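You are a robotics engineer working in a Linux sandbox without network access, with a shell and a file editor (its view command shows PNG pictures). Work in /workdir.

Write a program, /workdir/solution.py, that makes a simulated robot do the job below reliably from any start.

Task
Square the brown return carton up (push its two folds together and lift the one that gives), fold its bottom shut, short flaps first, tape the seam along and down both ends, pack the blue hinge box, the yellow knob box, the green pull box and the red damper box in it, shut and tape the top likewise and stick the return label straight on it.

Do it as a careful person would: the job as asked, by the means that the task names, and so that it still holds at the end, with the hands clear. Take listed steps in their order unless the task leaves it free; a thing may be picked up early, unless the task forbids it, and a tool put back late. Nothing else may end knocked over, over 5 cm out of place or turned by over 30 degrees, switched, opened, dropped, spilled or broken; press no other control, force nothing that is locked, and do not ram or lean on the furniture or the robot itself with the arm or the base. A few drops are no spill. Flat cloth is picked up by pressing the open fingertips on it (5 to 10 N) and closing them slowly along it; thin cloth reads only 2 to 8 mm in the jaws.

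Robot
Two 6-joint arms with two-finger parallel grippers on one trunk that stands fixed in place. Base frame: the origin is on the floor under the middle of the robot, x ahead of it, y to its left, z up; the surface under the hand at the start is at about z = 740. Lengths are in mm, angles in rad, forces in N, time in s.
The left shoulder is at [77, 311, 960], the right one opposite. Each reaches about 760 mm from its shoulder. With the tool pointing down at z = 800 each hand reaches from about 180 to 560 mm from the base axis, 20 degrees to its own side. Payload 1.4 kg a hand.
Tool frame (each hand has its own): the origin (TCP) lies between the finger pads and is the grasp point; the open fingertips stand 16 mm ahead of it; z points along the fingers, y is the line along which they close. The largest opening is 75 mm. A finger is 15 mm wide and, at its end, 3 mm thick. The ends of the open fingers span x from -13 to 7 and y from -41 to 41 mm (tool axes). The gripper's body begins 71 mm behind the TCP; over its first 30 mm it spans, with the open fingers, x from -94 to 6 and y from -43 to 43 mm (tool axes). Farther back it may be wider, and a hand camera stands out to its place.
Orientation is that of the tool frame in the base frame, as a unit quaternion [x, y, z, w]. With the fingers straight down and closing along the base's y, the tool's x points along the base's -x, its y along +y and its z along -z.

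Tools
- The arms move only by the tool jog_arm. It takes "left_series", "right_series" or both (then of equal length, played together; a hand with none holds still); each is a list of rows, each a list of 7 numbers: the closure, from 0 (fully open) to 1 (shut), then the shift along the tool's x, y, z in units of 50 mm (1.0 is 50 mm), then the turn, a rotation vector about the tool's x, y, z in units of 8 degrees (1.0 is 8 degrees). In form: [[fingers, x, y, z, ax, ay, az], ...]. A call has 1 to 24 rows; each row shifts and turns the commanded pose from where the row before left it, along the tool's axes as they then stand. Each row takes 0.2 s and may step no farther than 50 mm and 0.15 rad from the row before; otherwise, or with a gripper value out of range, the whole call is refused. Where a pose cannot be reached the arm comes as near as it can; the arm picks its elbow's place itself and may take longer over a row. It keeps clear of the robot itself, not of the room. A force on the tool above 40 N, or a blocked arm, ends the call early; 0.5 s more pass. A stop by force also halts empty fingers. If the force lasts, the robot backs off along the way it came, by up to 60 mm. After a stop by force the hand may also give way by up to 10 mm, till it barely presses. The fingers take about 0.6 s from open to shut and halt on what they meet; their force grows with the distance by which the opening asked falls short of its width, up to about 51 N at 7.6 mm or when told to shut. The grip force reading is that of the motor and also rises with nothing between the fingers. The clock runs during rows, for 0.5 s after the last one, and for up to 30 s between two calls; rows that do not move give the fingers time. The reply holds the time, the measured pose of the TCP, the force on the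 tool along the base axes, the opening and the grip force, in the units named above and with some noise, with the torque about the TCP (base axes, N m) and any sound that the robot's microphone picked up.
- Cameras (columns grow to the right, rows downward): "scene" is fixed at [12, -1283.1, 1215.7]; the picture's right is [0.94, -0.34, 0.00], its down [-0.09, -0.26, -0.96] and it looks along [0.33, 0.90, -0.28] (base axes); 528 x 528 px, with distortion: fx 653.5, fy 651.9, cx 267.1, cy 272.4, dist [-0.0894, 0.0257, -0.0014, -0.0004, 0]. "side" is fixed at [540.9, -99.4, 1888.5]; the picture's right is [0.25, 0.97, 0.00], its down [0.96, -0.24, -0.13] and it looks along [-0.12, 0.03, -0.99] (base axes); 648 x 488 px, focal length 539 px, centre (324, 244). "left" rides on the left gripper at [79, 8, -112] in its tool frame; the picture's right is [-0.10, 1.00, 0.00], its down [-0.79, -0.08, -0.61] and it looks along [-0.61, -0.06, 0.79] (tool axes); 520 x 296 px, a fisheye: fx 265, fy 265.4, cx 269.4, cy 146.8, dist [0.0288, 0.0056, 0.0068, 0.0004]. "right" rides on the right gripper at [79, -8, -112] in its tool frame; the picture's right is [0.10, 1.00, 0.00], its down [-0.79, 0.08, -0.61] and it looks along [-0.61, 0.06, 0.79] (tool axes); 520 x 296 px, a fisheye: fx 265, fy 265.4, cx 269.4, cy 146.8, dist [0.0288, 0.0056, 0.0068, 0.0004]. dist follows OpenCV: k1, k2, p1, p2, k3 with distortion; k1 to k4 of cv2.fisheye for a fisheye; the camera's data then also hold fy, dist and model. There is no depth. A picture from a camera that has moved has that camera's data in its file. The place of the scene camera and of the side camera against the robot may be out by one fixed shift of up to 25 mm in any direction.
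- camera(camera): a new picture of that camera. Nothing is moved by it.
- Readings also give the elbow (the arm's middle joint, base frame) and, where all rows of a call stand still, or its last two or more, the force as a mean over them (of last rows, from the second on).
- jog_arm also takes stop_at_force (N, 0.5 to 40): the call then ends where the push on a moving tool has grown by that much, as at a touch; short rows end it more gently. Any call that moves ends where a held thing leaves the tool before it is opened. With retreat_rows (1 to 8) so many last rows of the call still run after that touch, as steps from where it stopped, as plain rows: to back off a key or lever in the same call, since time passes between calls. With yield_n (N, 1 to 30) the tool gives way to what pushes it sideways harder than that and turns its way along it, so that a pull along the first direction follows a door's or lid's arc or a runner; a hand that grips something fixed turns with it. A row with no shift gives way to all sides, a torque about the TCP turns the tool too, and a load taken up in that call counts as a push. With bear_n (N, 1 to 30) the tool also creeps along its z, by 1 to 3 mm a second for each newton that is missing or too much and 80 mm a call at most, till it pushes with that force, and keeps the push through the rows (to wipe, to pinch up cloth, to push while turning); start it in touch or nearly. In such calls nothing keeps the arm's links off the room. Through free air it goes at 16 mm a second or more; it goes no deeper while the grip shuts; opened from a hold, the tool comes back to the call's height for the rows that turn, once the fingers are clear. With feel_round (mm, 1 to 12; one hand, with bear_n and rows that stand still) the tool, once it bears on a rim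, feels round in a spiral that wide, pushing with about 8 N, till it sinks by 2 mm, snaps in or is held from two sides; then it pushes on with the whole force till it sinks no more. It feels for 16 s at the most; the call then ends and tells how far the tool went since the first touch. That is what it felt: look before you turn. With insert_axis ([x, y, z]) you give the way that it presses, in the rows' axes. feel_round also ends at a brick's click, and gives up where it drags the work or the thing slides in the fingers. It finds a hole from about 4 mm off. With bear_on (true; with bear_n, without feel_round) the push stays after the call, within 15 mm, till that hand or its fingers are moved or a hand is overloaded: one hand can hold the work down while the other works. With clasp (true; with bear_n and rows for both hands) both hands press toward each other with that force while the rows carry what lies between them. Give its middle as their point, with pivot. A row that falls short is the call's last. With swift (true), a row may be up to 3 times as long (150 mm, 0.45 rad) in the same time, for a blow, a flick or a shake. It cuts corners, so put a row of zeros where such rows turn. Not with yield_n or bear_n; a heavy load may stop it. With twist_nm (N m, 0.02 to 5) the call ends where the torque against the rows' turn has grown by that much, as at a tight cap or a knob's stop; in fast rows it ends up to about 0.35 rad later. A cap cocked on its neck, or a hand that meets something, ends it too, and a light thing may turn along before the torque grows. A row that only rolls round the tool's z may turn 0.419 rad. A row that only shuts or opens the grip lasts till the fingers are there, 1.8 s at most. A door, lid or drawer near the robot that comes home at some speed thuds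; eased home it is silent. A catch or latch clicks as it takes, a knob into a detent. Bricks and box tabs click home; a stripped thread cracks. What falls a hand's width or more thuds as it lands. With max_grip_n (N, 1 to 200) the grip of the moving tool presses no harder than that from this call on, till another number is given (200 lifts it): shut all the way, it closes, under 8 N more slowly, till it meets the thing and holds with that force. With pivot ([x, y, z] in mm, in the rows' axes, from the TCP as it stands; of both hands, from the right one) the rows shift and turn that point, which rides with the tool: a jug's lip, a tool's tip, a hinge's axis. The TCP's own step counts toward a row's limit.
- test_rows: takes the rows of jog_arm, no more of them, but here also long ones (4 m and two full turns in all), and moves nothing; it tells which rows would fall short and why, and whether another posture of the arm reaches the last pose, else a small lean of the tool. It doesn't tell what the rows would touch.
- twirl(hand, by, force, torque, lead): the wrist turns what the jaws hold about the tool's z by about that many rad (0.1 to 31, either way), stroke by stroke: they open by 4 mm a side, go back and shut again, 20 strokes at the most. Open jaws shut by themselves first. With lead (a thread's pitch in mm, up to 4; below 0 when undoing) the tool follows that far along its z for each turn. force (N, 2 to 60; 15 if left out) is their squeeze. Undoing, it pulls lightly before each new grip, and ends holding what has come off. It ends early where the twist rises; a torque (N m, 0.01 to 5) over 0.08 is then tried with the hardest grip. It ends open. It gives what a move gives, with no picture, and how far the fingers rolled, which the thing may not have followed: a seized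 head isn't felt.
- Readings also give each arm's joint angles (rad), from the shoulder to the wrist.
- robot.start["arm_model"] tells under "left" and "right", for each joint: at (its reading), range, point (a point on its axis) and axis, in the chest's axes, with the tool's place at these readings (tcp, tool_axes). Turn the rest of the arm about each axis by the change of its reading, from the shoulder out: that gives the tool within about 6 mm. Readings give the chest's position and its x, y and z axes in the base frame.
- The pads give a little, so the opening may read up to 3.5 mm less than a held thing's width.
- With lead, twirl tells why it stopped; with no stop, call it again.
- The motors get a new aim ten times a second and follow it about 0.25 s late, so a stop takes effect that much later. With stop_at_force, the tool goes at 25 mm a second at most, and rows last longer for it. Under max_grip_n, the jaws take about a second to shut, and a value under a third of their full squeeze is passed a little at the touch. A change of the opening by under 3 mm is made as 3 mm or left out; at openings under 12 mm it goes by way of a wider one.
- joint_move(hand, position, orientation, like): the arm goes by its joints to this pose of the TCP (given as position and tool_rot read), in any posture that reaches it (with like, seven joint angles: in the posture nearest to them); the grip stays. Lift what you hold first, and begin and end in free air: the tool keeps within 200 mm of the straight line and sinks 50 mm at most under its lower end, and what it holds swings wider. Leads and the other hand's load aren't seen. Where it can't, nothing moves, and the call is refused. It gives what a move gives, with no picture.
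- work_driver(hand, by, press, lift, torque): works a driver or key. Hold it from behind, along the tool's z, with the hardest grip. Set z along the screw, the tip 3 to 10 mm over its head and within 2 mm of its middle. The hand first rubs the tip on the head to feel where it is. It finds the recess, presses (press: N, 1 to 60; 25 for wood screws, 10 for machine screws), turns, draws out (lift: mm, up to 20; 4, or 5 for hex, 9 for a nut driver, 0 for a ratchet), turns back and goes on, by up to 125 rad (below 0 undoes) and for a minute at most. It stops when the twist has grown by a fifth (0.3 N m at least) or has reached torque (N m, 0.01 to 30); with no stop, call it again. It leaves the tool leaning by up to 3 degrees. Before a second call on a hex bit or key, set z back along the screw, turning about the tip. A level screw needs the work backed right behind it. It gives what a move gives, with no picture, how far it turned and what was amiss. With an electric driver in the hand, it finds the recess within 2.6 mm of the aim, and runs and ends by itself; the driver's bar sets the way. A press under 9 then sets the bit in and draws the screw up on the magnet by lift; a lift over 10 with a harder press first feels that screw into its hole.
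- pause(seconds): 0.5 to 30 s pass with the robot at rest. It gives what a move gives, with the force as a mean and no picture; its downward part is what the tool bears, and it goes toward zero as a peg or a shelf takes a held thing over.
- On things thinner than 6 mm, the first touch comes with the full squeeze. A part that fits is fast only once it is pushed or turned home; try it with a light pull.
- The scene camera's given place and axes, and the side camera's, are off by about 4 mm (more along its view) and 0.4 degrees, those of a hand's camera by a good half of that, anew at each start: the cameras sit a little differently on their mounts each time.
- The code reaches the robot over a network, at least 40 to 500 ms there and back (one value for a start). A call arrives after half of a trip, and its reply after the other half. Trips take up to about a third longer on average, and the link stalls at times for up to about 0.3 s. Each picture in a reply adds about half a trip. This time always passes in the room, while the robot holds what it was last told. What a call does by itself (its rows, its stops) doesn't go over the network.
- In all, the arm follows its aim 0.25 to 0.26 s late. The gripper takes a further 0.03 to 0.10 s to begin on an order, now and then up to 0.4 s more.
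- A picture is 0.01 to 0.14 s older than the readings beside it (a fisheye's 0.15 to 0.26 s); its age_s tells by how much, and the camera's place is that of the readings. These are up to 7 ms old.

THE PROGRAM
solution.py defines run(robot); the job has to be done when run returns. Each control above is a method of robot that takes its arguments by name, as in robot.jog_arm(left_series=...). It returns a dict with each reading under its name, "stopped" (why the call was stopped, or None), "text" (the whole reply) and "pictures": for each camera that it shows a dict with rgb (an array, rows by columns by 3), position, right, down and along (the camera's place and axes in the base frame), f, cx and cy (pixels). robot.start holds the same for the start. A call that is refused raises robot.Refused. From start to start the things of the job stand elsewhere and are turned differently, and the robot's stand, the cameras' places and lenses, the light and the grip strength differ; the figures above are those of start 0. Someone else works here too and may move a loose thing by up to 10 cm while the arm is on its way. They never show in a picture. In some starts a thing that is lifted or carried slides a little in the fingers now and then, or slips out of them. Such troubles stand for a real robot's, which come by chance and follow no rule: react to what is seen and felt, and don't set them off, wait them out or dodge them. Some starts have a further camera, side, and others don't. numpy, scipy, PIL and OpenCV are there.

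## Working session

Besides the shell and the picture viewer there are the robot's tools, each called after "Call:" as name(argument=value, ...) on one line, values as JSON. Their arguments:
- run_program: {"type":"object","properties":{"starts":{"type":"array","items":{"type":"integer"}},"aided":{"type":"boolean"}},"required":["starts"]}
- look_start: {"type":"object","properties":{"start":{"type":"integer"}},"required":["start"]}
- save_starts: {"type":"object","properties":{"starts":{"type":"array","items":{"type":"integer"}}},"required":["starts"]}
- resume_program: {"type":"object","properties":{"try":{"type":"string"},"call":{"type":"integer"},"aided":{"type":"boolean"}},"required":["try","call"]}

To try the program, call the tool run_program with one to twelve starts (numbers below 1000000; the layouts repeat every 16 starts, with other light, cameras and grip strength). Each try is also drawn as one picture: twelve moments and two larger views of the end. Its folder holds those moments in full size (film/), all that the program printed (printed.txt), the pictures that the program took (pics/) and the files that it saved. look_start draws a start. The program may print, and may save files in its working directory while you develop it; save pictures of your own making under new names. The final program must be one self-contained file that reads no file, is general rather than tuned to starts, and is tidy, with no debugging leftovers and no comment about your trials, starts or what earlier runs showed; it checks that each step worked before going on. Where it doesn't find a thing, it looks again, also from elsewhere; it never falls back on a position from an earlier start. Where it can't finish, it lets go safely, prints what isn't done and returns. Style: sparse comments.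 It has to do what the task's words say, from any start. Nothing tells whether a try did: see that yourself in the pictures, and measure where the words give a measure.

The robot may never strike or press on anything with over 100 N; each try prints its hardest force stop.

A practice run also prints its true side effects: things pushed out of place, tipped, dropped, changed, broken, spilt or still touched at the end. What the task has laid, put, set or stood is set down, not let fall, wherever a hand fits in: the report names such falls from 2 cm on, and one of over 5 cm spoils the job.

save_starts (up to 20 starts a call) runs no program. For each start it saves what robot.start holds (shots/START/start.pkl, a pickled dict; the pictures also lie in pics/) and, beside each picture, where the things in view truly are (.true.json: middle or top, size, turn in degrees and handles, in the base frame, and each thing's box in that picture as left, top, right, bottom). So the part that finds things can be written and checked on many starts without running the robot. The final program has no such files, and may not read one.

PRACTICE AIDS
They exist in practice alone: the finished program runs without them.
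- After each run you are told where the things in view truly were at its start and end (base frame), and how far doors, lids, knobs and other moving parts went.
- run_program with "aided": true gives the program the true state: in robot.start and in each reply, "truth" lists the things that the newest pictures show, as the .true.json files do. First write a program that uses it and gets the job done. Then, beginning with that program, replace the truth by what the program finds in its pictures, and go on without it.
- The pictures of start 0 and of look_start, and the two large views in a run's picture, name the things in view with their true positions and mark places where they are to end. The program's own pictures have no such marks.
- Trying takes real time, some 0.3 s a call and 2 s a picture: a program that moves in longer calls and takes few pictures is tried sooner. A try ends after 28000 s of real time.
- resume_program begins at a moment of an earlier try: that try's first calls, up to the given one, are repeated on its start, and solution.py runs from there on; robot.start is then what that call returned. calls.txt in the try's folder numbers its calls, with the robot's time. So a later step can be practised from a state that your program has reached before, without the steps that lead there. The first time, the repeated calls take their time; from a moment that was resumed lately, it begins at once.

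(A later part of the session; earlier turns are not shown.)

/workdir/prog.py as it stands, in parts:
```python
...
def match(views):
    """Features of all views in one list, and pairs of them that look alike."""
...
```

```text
truly, at the end (base frame, mm): brown return carton middle [506.0, -22.0, 792.0], turned -91.0 degrees; blue hinge box middle [462.0, -9.0, 766.0], turned -91.0 degrees; brown return carton inside top [429.0, -20.0, 748.0], turned -91.0 degrees; yellow knob box middle [474.0, -9.0, 804.0], turned 88.0 degrees; green pull box middle [394.0, -7.0, 762.0], turned 88.0 degrees; red damper box middle [399.0, -7.0, 791.0], turned 88.0 degrees; return label middle [395.0, -16.0, 845.0], turned -4.0 degrees; label feeder middle [595.0, -386.0, 777.0], turned -61.0 degrees; brown return carton right wall middle [427.0, -131.0, 792.0], turned to 91.1 degrees (shut 90.0, open 0.0); brown return carton right top flap middle [428.0, -93.0, 836.0], turned to 94.2 degrees (shut 90.0, open 0.0); brown return carton left wall middle [431.0, 93.0, 792.0], turned to 91.1 degrees (shut 90.0, open 0.0)
truly, parts that move: brown return carton back bottom flap turns from 90 (shut) to 0 (open) degrees: 0 at the start, -10.6 to 90.5 on the way, 90 at the end; brown return carton right bottom flap turns from 90 (shut) to 0 (open) degrees: -0 at the start, -0 to 154.8 on the way, 89.7 at the end; brown return carton back wall turns from 90 (shut) to 0 (open) degrees: 178 at the start, 45 to 178 on the way, 88.9 at the end; brown return carton right wall turns from 90 (shut) to 0 (open) degrees: 2 at the start, 2 to 135 on the way, 91.1 at the end; brown return carton front bottom flap turns from 90 (shut) to 0 (open) degrees: 0 at the start, -1 to 90.5 on the way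, 90 at the end; brown return carton left bottom flap turns from 90 (shut) to 0 (open) degrees: 0 at the start, 0 to 154.4 on the way, 89.7 at the end; brown return carton right top flap turns from 90 (shut) to 0 (open) degrees: -0 at the start, -0.5 to 155.1 on the way, 94.2 at the end; brown return carton back top flap turns from 90 (shut) to 0 (open) degrees: 0 at the start, -0.4 to 90.3 on the way, 90.2 at the end
The carton is packed, taped and labelled.

start 82: the program ran to its end; ended at 2187 s after 1341 calls; force stops 0; side effects: none; picture: runs/114_start82/film.png
truly, at the start (base frame, mm): brown return carton middle [481.0, 154.0, 742.0], turned -81.0 degrees; blue hinge box middle [693.0, 468.0, 759.0], turned -124.0 degrees; brown return carton inside top [437.0, 148.0, 818.0], turned -81.0 degrees; yellow knob box middle [566.0, 566.0, 759.0], turned 174.0 degrees; green pull box middle [677.0, 343.0, 755.0], turned -7.0 degrees; red damper box middle [432.0, 487.0, 754.0], turned 161.0 degrees; return label middle [706.0, -369.0, 815.0], turned -103.0 degrees; brown return carton back bottom flap middle [416.0, -7.0, 751.0], turned to 0.0 degrees (shut 90.0, open 0.0); brown return carton left bottom flap middle [391.0, 176.0, 748.0], turned to 0.0 degrees (shut 90.0, open 0.0); brown return carton right bottom flap middle [425.0, -41.0, 744.0], turned to -0.0 degrees (shut 90.0, open 0.0); brown return carton left wall middle [475.0, 189.0, 748.0], turned to 2.0 degrees (shut 90.0, open 0.0); brown return carton front bottom flap middle [393.0, 141.0, 742.0], turned to 0.0 degrees (shut 90.0, open 0.0); brown return carton back wall middle [503.0, 6.0, 751.0], turned to 178.0 degrees (shut 90.0, open 0.0); brown return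 carton left top flap middle [559.0, 202.0, 748.0], turned to 0.0 degrees (shut 90.0, open 0.0); brown return carton right wall middle [509.0, -29.0, 744.0], turned to 2.0 degrees (shut 90.0, open 0.0); brown return carton front top flap middle [568.0, 168.0, 742.0], turned to 0.0 degrees (shut 90.0, open 0.0)
truly, at the end (base frame, mm): brown return carton middle [510.0, -23.0, 792.0], turned -91.0 degrees; blue hinge box middle [468.0, -9.0, 766.0], turned 90.0 degrees; brown return carton inside top [433.0, -22.0, 748.0], turned -91.0 degrees; yellow knob box middle [480.0, -7.0, 804.0], turned 89.0 degrees; green pull box middle [400.0, -9.0, 762.0], turned -90.0 degrees; red damper box middle [402.0, -6.0, 791.0], turned -91.0 degrees; return label middle [401.0, -18.0, 845.0], turned -1.0 degrees; brown return carton right wall middle [432.0, -132.0, 792.0], turned to 90.9 degrees (shut 90.0, open 0.0); brown return carton right top flap middle [433.0, -94.0, 837.0], turned to 93.5 degrees (shut 90.0, open 0.0); brown return carton left wall middle [435.0, 92.0, 792.0], turned to 90.9 degrees (shut 90.0, open 0.0)
truly, parts that move: brown return carton back bottom flap turns from 90 (shut) to 0 (open) degrees: 0 at the start, -8 to 90.5 on the way, 90 at the end; brown return carton left bottom flap turns from 90 (shut) to 0 (open) degrees: 0 at the start, 0 to 153.8 on the way, 89.7 at the end; brown return carton right bottom flap turns from 90 (shut) to 0 (open) degrees: -0 at the start, -0 to 154.5 on the way, 89.7 at the end; brown return carton left wall turns from 90 (shut) to 0 (open) degrees: 2 at the start, 2 to 134.9 on the way, 90.9 at the end; brown return carton front bottom flap turns from 90 (shut) to 0 (open) degrees: 0 at the start, -0.8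 to 90.6 on the way, 90 at the end; brown return carton back wall turns from 90 (shut) to 0 (open) degrees: 178 at the start, 45.1 to 178 on the way, 89.1 at the end; brown return carton left top flap turns from 90 (shut) to 0 (open) degrees: 0 at the start, -2.1 to 101 on the way, 89.9 at the end; brown return carton right wall turns from 90 (shut) to 0 (open) degrees: 2 at the start, 2 to 134.9 on the way, 90.9 at the end
The carton is packed, taped and labelled.

start 83: the program ran to its end; ended at 2606 s after 1249 calls; force stops 0; side effects: none; picture: runs/114_start83/film.png
truly, at the start (base frame, mm): blue hinge box middle [374.0, 375.0, 759.0], turned 23.0 degrees; brown return carton inside top [445.0, 210.0, 818.0], turned -90.0 degrees; yellow knob box middle [459.0, 564.0, 759.0], turned 80.0 degrees; green pull box middle [540.0, 372.0, 755.0], turned -173.0 degrees; red damper box middle [612.0, 566.0, 754.0], turned 46.0 degrees; return label middle [575.0, -305.0, 815.0], turned -90.0 degrees; brown return carton back bottom flap middle [401.0, 60.0, 751.0], turned to 0.0 degrees (shut 90.0, open 0.0); brown return carton right bottom flap middle [405.0, 25.0, 744.0], turned to -0.0 degrees (shut 90.0, open 0.0); brown return carton back wall middle [490.0, 60.0, 751.0], turned to 178.0 degrees (shut 90.0, open 0.0); brown return carton front bottom flap middle [401.0, 210.0, 742.0], turned to 0.0 degrees (shut 90.0, open 0.0); brown return carton right wall middle [490.0, 25.0, 744.0], turned to 2.0 degrees (shut 90.0, open 0.0); brown return carton left bottom flap middle [405.0, 245.0, 748.0], turned to 0.0 degrees (shut 90.0, open 0.0); brown return carton left wall middle [490.0, 245.0, 748.0], turned to 2.0 degrees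 (shut 90.0, open 0.0); brown return carton back top flap middle [579.0, 60.0, 751.0], turned to 0.0 degrees (shut 90.0, open 0.0); red tape gun middle [524.0, -156.0, 769.0], turned 10.0 degrees; brown return carton front top flap middle [579.0, 210.0, 742.0], turned to 0.0 degrees (shut 90.0, open 0.0)
truly, at the end (base frame, mm): brown return carton middle [517.0, 80.0, 792.0], turned -90.0 degrees; blue hinge box middle [480.0, 93.0, 765.0], turned -90.0 degrees; brown return carton inside top [440.0, 80.0, 748.0], turned -90.0 degrees; yellow knob box middle [489.0, 89.0, 803.0], turned -90.0 degrees; green pull box middle [407.0, 91.0, 762.0], turned 90.0 degrees; red damper box middle [407.0, 92.0, 791.0], turned -90.0 degrees; return label middle [408.0, 79.0, 845.0], turned -1.0 degrees; brown return carton left wall middle [440.0, 191.0, 792.0], turned to 89.4 degrees (shut 90.0, open 0.0); brown return carton left top flap middle [441.0, 153.0, 839.0], turned to 89.9 degrees (shut 90.0, open 0.0); label feeder middle [601.0, -305.0, 777.0], turned -90.0 degrees; brown return carton left bottom flap middle [441.0, 153.0, 745.0], turned to 89.7 degrees (shut 90.0, open 0.0); brown return carton back top flap middle [401.0, 79.0, 843.0], turned to 90.2 degrees (shut 90.0, open 0.0); brown return carton back wall middle [363.0, 79.0, 792.0], turned to 90.6 degrees (shut 90.0, open 0.0); brown return carton front top flap middle [479.0, 80.0, 843.0], turned to 90.2 degrees (shut 90.0, open 0.0)
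truly, parts that move: brown return carton back bottom flap turns from 90 (shut) to 0 (open) degrees: 0 at the start, -7.8 to 90.9 on the way, 90 at the end; brown return carton right bottom flap turns from 90 (shut) to 0 (open) degrees: -0 at the start, -0 to 154.4 on the way, 89.7 at the end; brown return carton back wall turns from 90 (shut) to 0 (open) degrees: 178 at the start, 45 to 178 on the way, 90.6 at the end; brown return carton front bottom flap turns from 90 (shut) to 0 (open) degrees: 0 at the start, -1.2 to 90.9 on the way, 90 at the end; brown return carton right wall turns from 90 (shut) to 0 (open) degrees: 2 at the start, 2 to 135 on the way, 89.4 at the end; brown return carton left bottom flap turns from 90 (shut) to 0 (open) degrees: 0 at the start, 0 to 154.5 on the way, 89.7 at the end; brown return carton left wall turns from 90 (shut) to 0 (open) degrees: 2 at the start, 2 to 135 on the way, 89.4 at the end; brown return carton back top flap turns from 90 (shut) to 0 (open) degrees: 0 at the start, -1.1 to 90.3 on the way, 90.2 at the end
The carton is packed, taped and labelled.
```

```bash
cd /workdir; ls; ls runs | tail -15; cmp final.py solution.py && echo same; ls runs/114_start72 runs/114_start72/film; wc -l solution.py
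```

```text
__pycache__
aid.py
cal.py
cal2.py
cal3.py
cal4.py
crop.py
dev.py
dry.py
ed.py
exp_flip2.py
exp_long.py
exp_over.py
exp_square.py
exp_stand.py
exp_tape1.py
exp_tape2.py
final.py
flaplib.py
fliplib.py
fr.py
gunlib.py
la
lay.py
lb
lg
lib.py
lib0.py
ll
mk.py
mk_final.py
mm
mock.py
ov.py
pics
prog.py
runs
sheet.py
shots
sol_aid.py
solution.py
src
src_087
src_103
src_104
src_107
src_113
start0
sv.py
t.py
t10.py
t11.py
t12.py
t13.py
t14.py
t15.py
t16.py
t17.py
t18.py
t19.py
t2.py
t20.py
t21.py
t22.py
t23.py
t24.py
t25.py
t26.py
t27.py
t28.py
t29.py
t3.py
t30.py
t31.py
t32.py
t33.py
t34.py
t35.py
t4.py
t5.py
t6.py
t7.py
t8.py
t9.py
tr.py
v
111_start62
112_start71
113_start71
114_start72
114_start73
114_start74
114_start75
114_start76
114_start77
114_start78
114_start79
114_start80
114_start81
114_start82
114_start83
same
runs/114_start72:
calls.txt
film
film.png
pics
printed.txt
solution.py

runs/114_start72/film:
00_0s.png
01_52s.png
02_102s.png
03_199s.png
04_317s.png
05_518s.png
06_792s.png
07_977s.png
08_1203s.png
09_1484s.png
10_1826s.png
11_2214s.png
2192 solution.py
```

View /workdir/runs/114_start72/film.png

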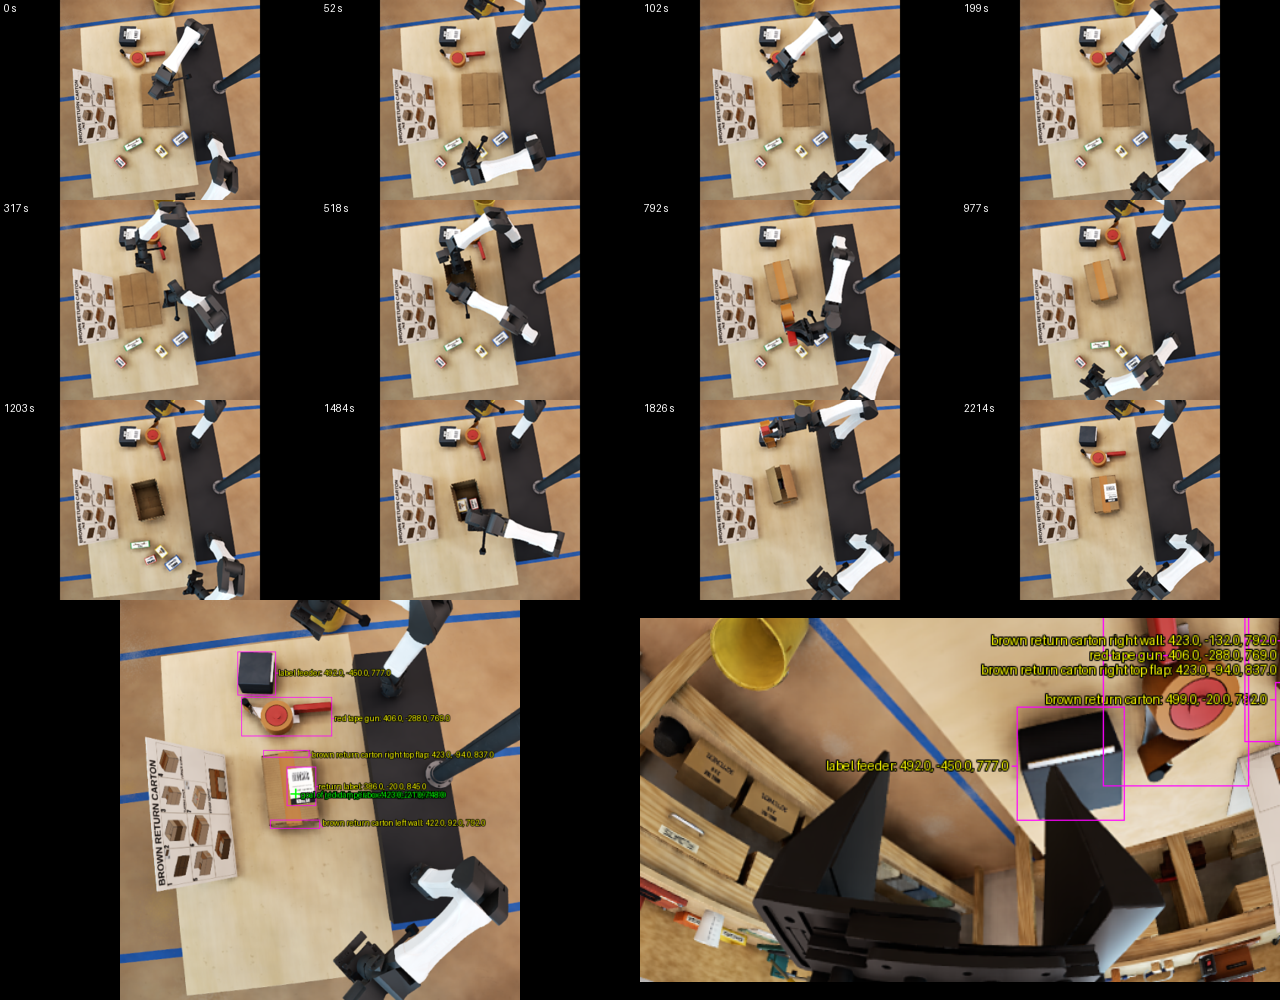

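```bash
cd /workdir; cat runs/114_start72/printed.txt | head -50; ls runs/114_start72/pics | wc -l; ls runs/114_start72/pics | tail -30; wc -l runs/114_start72/calls.txt; cat sheet.py
```

```text
The carton is packed, taped and labelled.
500
919_right.json
919_right.png
922_right.json
922_right.png
925_right.json
925_right.png
938_left.json
938_left.png
941_left.json
941_left.png
944_left.json
944_left.png
948_right.json
948_right.png
951_right.json
951_right.png
954_right.json
954_right.png
967_left.json
967_left.png
970_left.json
970_left.png
973_left.json
973_left.png
977_right.json
977_right.png
980_right.json
980_right.png
983_right.json
983_right.png
1265 runs/114_start72/calls.txt
import sys,glob,cv2,pickle,numpy as np
# sheet.py run cols scale [pattern...]
import os; os.path.exists("/workdir/v/a.png") and os.remove("/workdir/v/a.png")
run=sorted(glob.glob('/workdir/runs/'+sys.argv[1].replace('L','')+'*'))[-1]; cols=int(sys.argv[2]); sc=float(sys.argv[3])
fs=[]
for p in sys.argv[4:] or ['']:
    fs+=sorted(glob.glob(f'{run}/film/{p[1:]}*.png')) if p.startswith('f') else sorted(glob.glob(f'{run}/shot_*{p}*.pkl'))
ims=[]
for f in fs:
    im=cv2.imread(f) if f.endswith('png') else pickle.load(open(f,'rb'))['rgb'][:,:,::-1].copy()
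    im=cv2.resize(im,None,fx=sc,fy=sc,interpolation=cv2.INTER_CUBIC if sc>1 else cv2.INTER_AREA)
    cv2.putText(im,f.split('/')[-1].replace('shot_','')[:-4],(3,15),0,.5,(0,255,0),2); ims.append(im)
rows=[]
for i in range(0,len(ims),cols):
    r=ims[i:i+cols]; H=max(x.shape[0] for x in r)
    rows.append(np.hstack([np.pad(x,((0,H-x.shape[0]),(0,0),(0,0))) for x in r]))
W=max(r.shape[1] for r in rows)
cv2.imwrite('/workdir/v/a.png',np.vstack([np.pad(r,((0,0),(0,W-r.shape[1]),(0,0))) for r in rows]))
```

```bash
cd /workdir; cat > endsheet.py <<'E'
import sys,glob,cv2,numpy as np
run=sys.argv[1]; k=sys.argv[2]
ims=[]
for d in sorted(glob.glob(f'runs/{run}_start*')):
    f=sorted(glob.glob(d+f'/film/{k}_*.png'))[-1]
    im=cv2.imread(f); print(f,im.shape)
    im=cv2.resize(im,(480,480),interpolation=cv2.INTER_AREA)
    cv2.putText(im,d.split('_')[-1],(3,18),0,.6,(0,255,0),2); ims.append(im)
while len(ims)%4: ims.append(ims[0]*0)
cv2.imwrite('v/a.png',np.vstack([np.hstack(ims[i:i+4]) for i in range(0,len(ims),4)]))
E
python3 endsheet.py 114 11; tail -60 runs/114_start72/calls.txt | cut -c1-160
```

```text
runs/114_start72/film/11_2214s.png (400, 640, 3)
runs/114_start73/film/11_2277s.png (400, 640, 3)
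runs/114_start74/film/11_1925s.png (400, 640, 3)
runs/114_start75/film/11_2075s.png (400, 640, 3)
runs/114_start76/film/11_2371s.png (400, 640, 3)
runs/114_start77/film/11_2058s.png (400, 640, 3)
runs/114_start78/film/11_2476s.png (400, 640, 3)
runs/114_start79/film/11_2670s.png (400, 640, 3)
runs/114_start80/film/11_2269s.png (400, 640, 3)
runs/114_start81/film/11_2064s.png (400, 640, 3)
runs/114_start82/film/11_2187s.png (400, 640, 3)
runs/114_start83/film/11_2606s.png (400, 640, 3)
1206 2095.2 s camera
1207 2096.2 s jog_arm
1208 2097.1 s jog_arm
1209 2098.6 s jog_arm
1210 2099.7 s jog_arm
1211 2103.4 s jog_arm
1212 2108.7 s jog_arm
1213 2110.1 s jog_arm
1214 2110.9 s jog_arm
1215 2111.9 s jog_arm
1216 2115.8 s jog_arm
1217 2116.9 s pause
1218 2117.1 s camera
1219 2118.9 s jog_arm
1220 2120.1 s pause
1221 2120.2 s camera
1222 2122.4 s jog_arm
1223 2123.6 s pause
1224 2123.8 s camera
1225 2127.0 s jog_arm
1226 2128.2 s pause
1227 2128.4 s camera
1228 2129.8 s jog_arm
1229 2130.7 s jog_arm
1230 2131.6 s jog_arm
1231 2135.7 s jog_arm
1232 2137.5 s jog_arm
1233 2138.8 s jog_arm
1234 2140.5 s jog_arm
1235 2141.4 s jog_arm
1236 2145.5 s jog_arm
1237 2147.2 s jog_arm
1238 2149.9 s jog_arm
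1239 2151.3 s jog_arm
1240 2156.7 s jog_arm
1241 2161.9 s jog_arm
1242 2167.2 s jog_arm
1243 2172.5 s jog_arm
1244 2177.8 s jog_arm
1245 2182.7 s jog_arm
1246 2184.6 s jog_arm
1247 2185.8 s pause
1248 2186.0 s camera
1249 2187.8 s jog_arm
1250 2189.0 s pause
1251 2189.2 s camera
1252 2193.2 s jog_arm
1253 2194.3 s pause
1254 2194.5 s camera
1255 2197.7 s jog_arm
1256 2200.8 s jog_arm
1257 2202.0 s pause
1258 2202.2 s camera
1259 2205.2 s jog_arm
1260 2206.4 s pause
1261 2206.6 s camera
1262 2208.2 s jog_arm
1263 2209.4 s pause
1264 2209.6 s camera
1265 2214.3 s jog_arm
```

View /workdir/v/a.png

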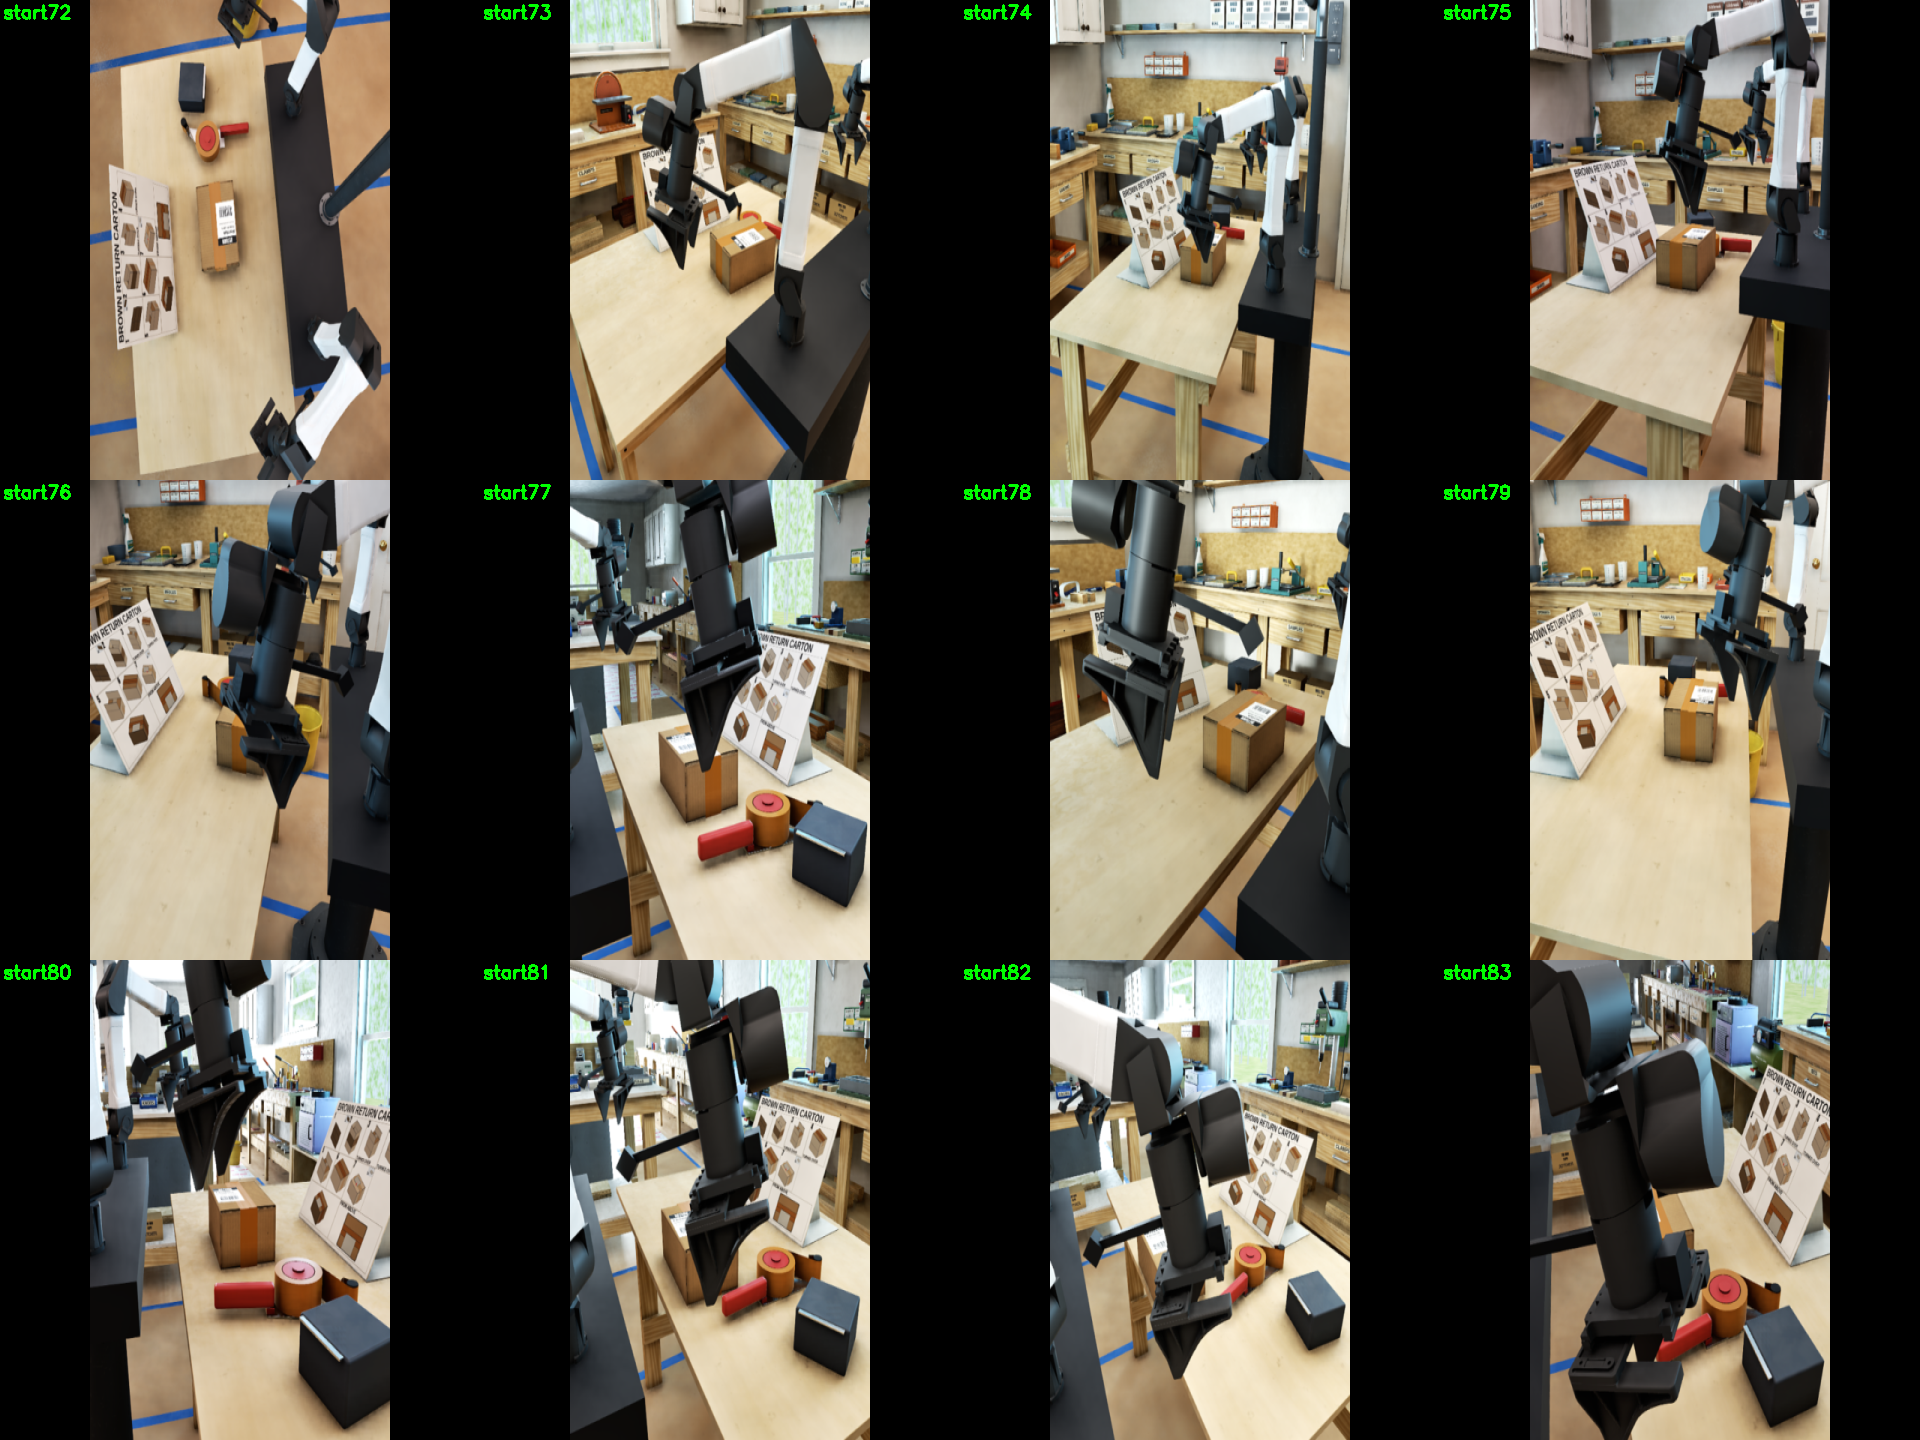

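```bash
cd /workdir; cat > lastpics.py <<'E'
import sys,glob,cv2,numpy as np,re
run=sys.argv[1]; n=int(sys.argv[2]); starts=sys.argv[3:]
rows=[]
for s in starts:
    d=glob.glob(f'runs/{run}_start{s}')[0]
    fs=sorted(glob.glob(d+'/pics/*.png'),key=lambda f:int(re.match(r'\d+',f.split('/')[-1]).group()))
    ims=[]
    for f in fs[-n:]:
        im=cv2.imread(f); im=cv2.resize(im,(390,222),interpolation=cv2.INTER_AREA)
        cv2.putText(im,s+' '+f.split('/')[-1][:-4],(3,15),0,.5,(0,255,0),2); ims.append(im)
    rows.append(np.hstack(ims))
cv2.imwrite('v/a.png',np.vstack(rows))
E
python3 lastpics.py 114 5 72 73 74 75 76 77; for s in 72 73 74; do ls runs/114_start$s/pics/*.png | wc -l; ls runs/114_start$s/pics/*.png | sed 's/.*\///' | sort -n | tail -3; done
```

```text
250
1325_right.png
1328_right.png
1331_right.png
279
1467_right.png
1470_right.png
1473_right.png
229
1227_right.png
1230_right.png
1233_right.png
```

View /workdir/v/a.png

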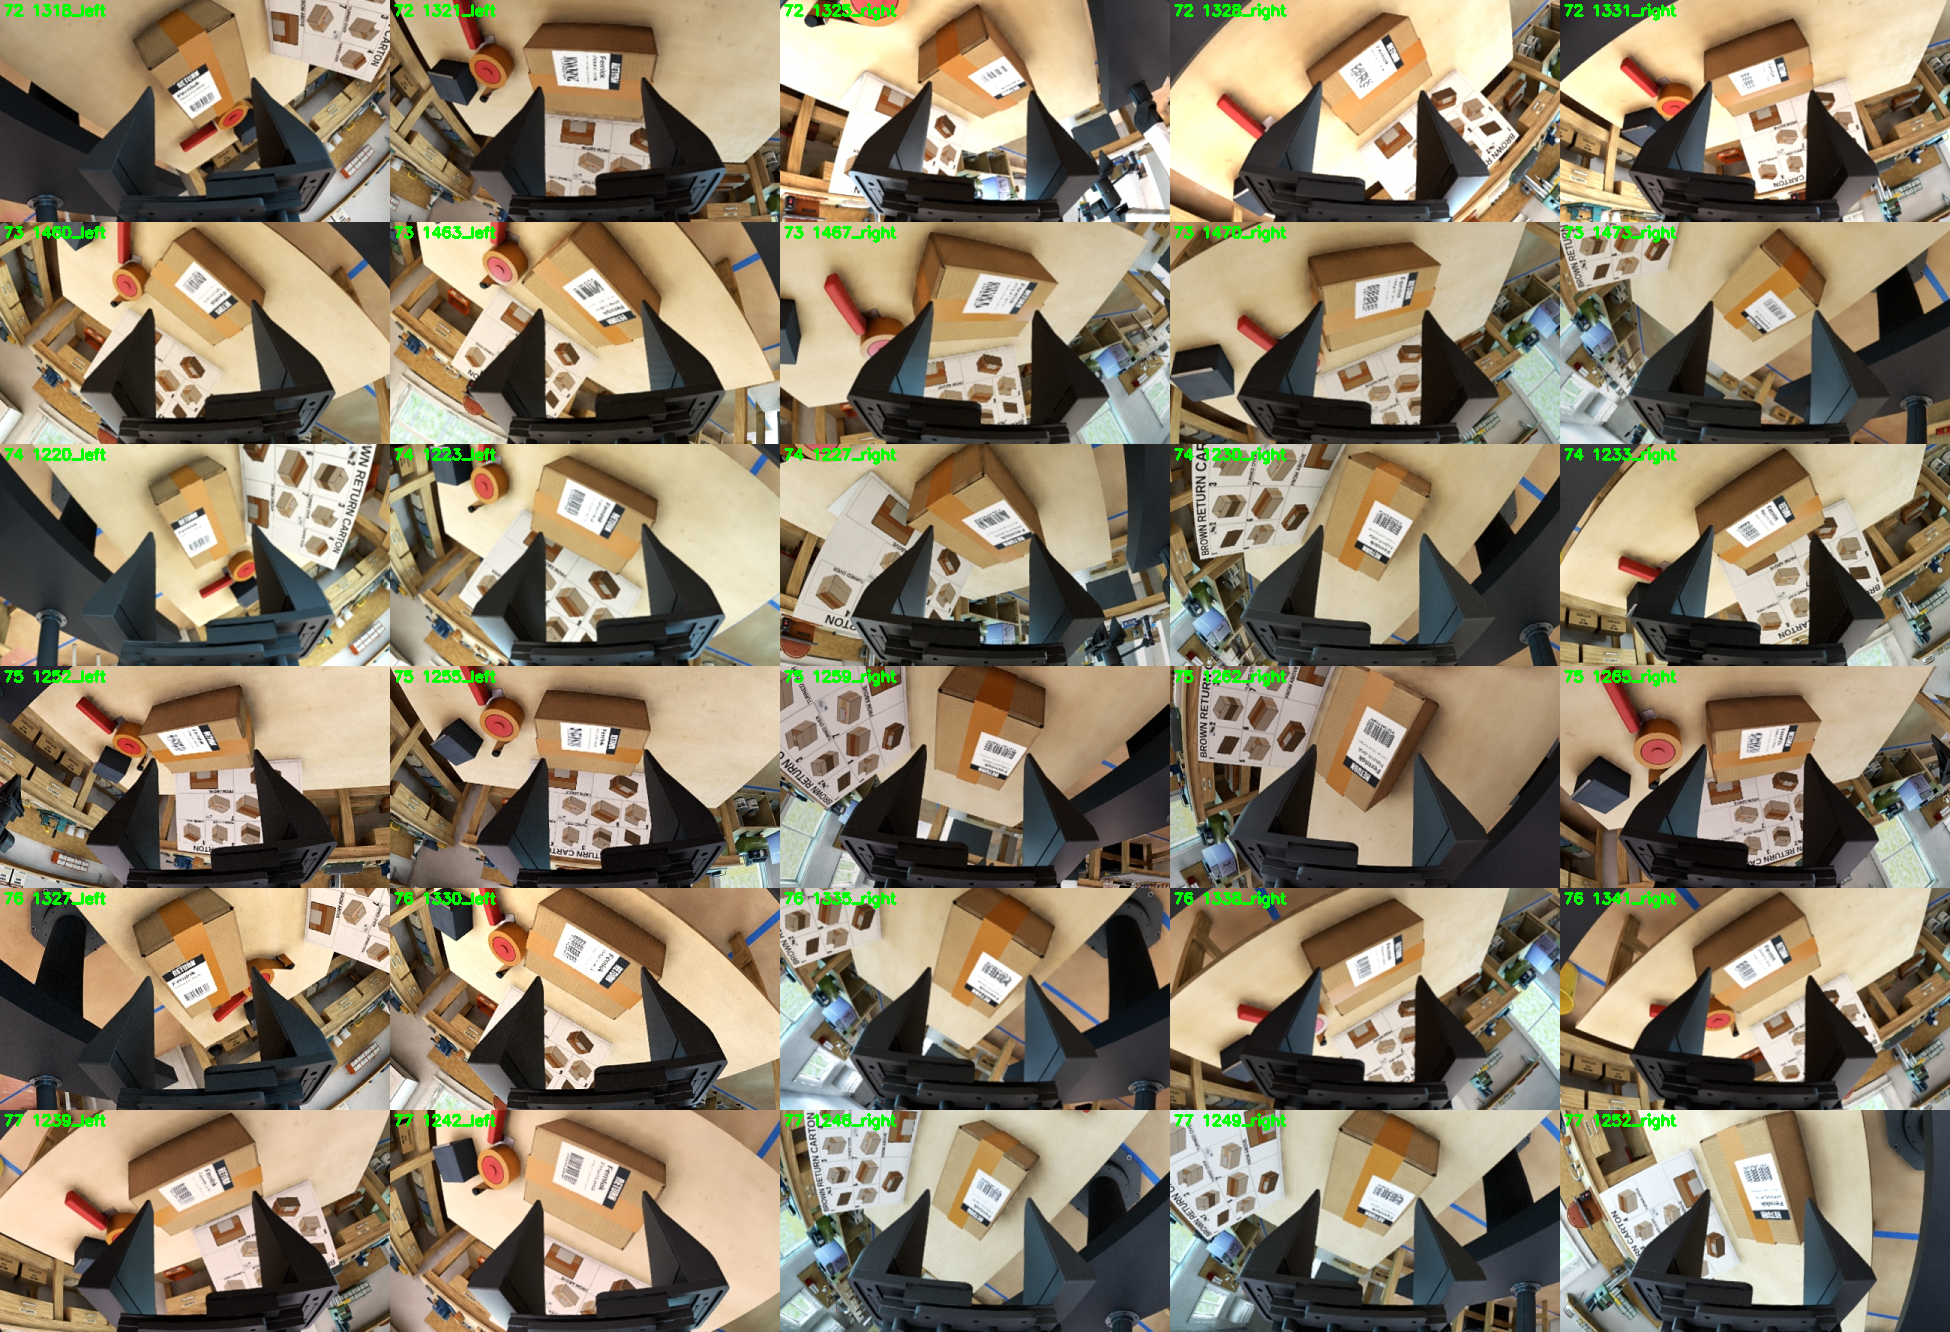

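```bash
cd /workdir; python3 lastpics.py 114 5 78 79 80 81 82 83
```

```text
(no output)
```

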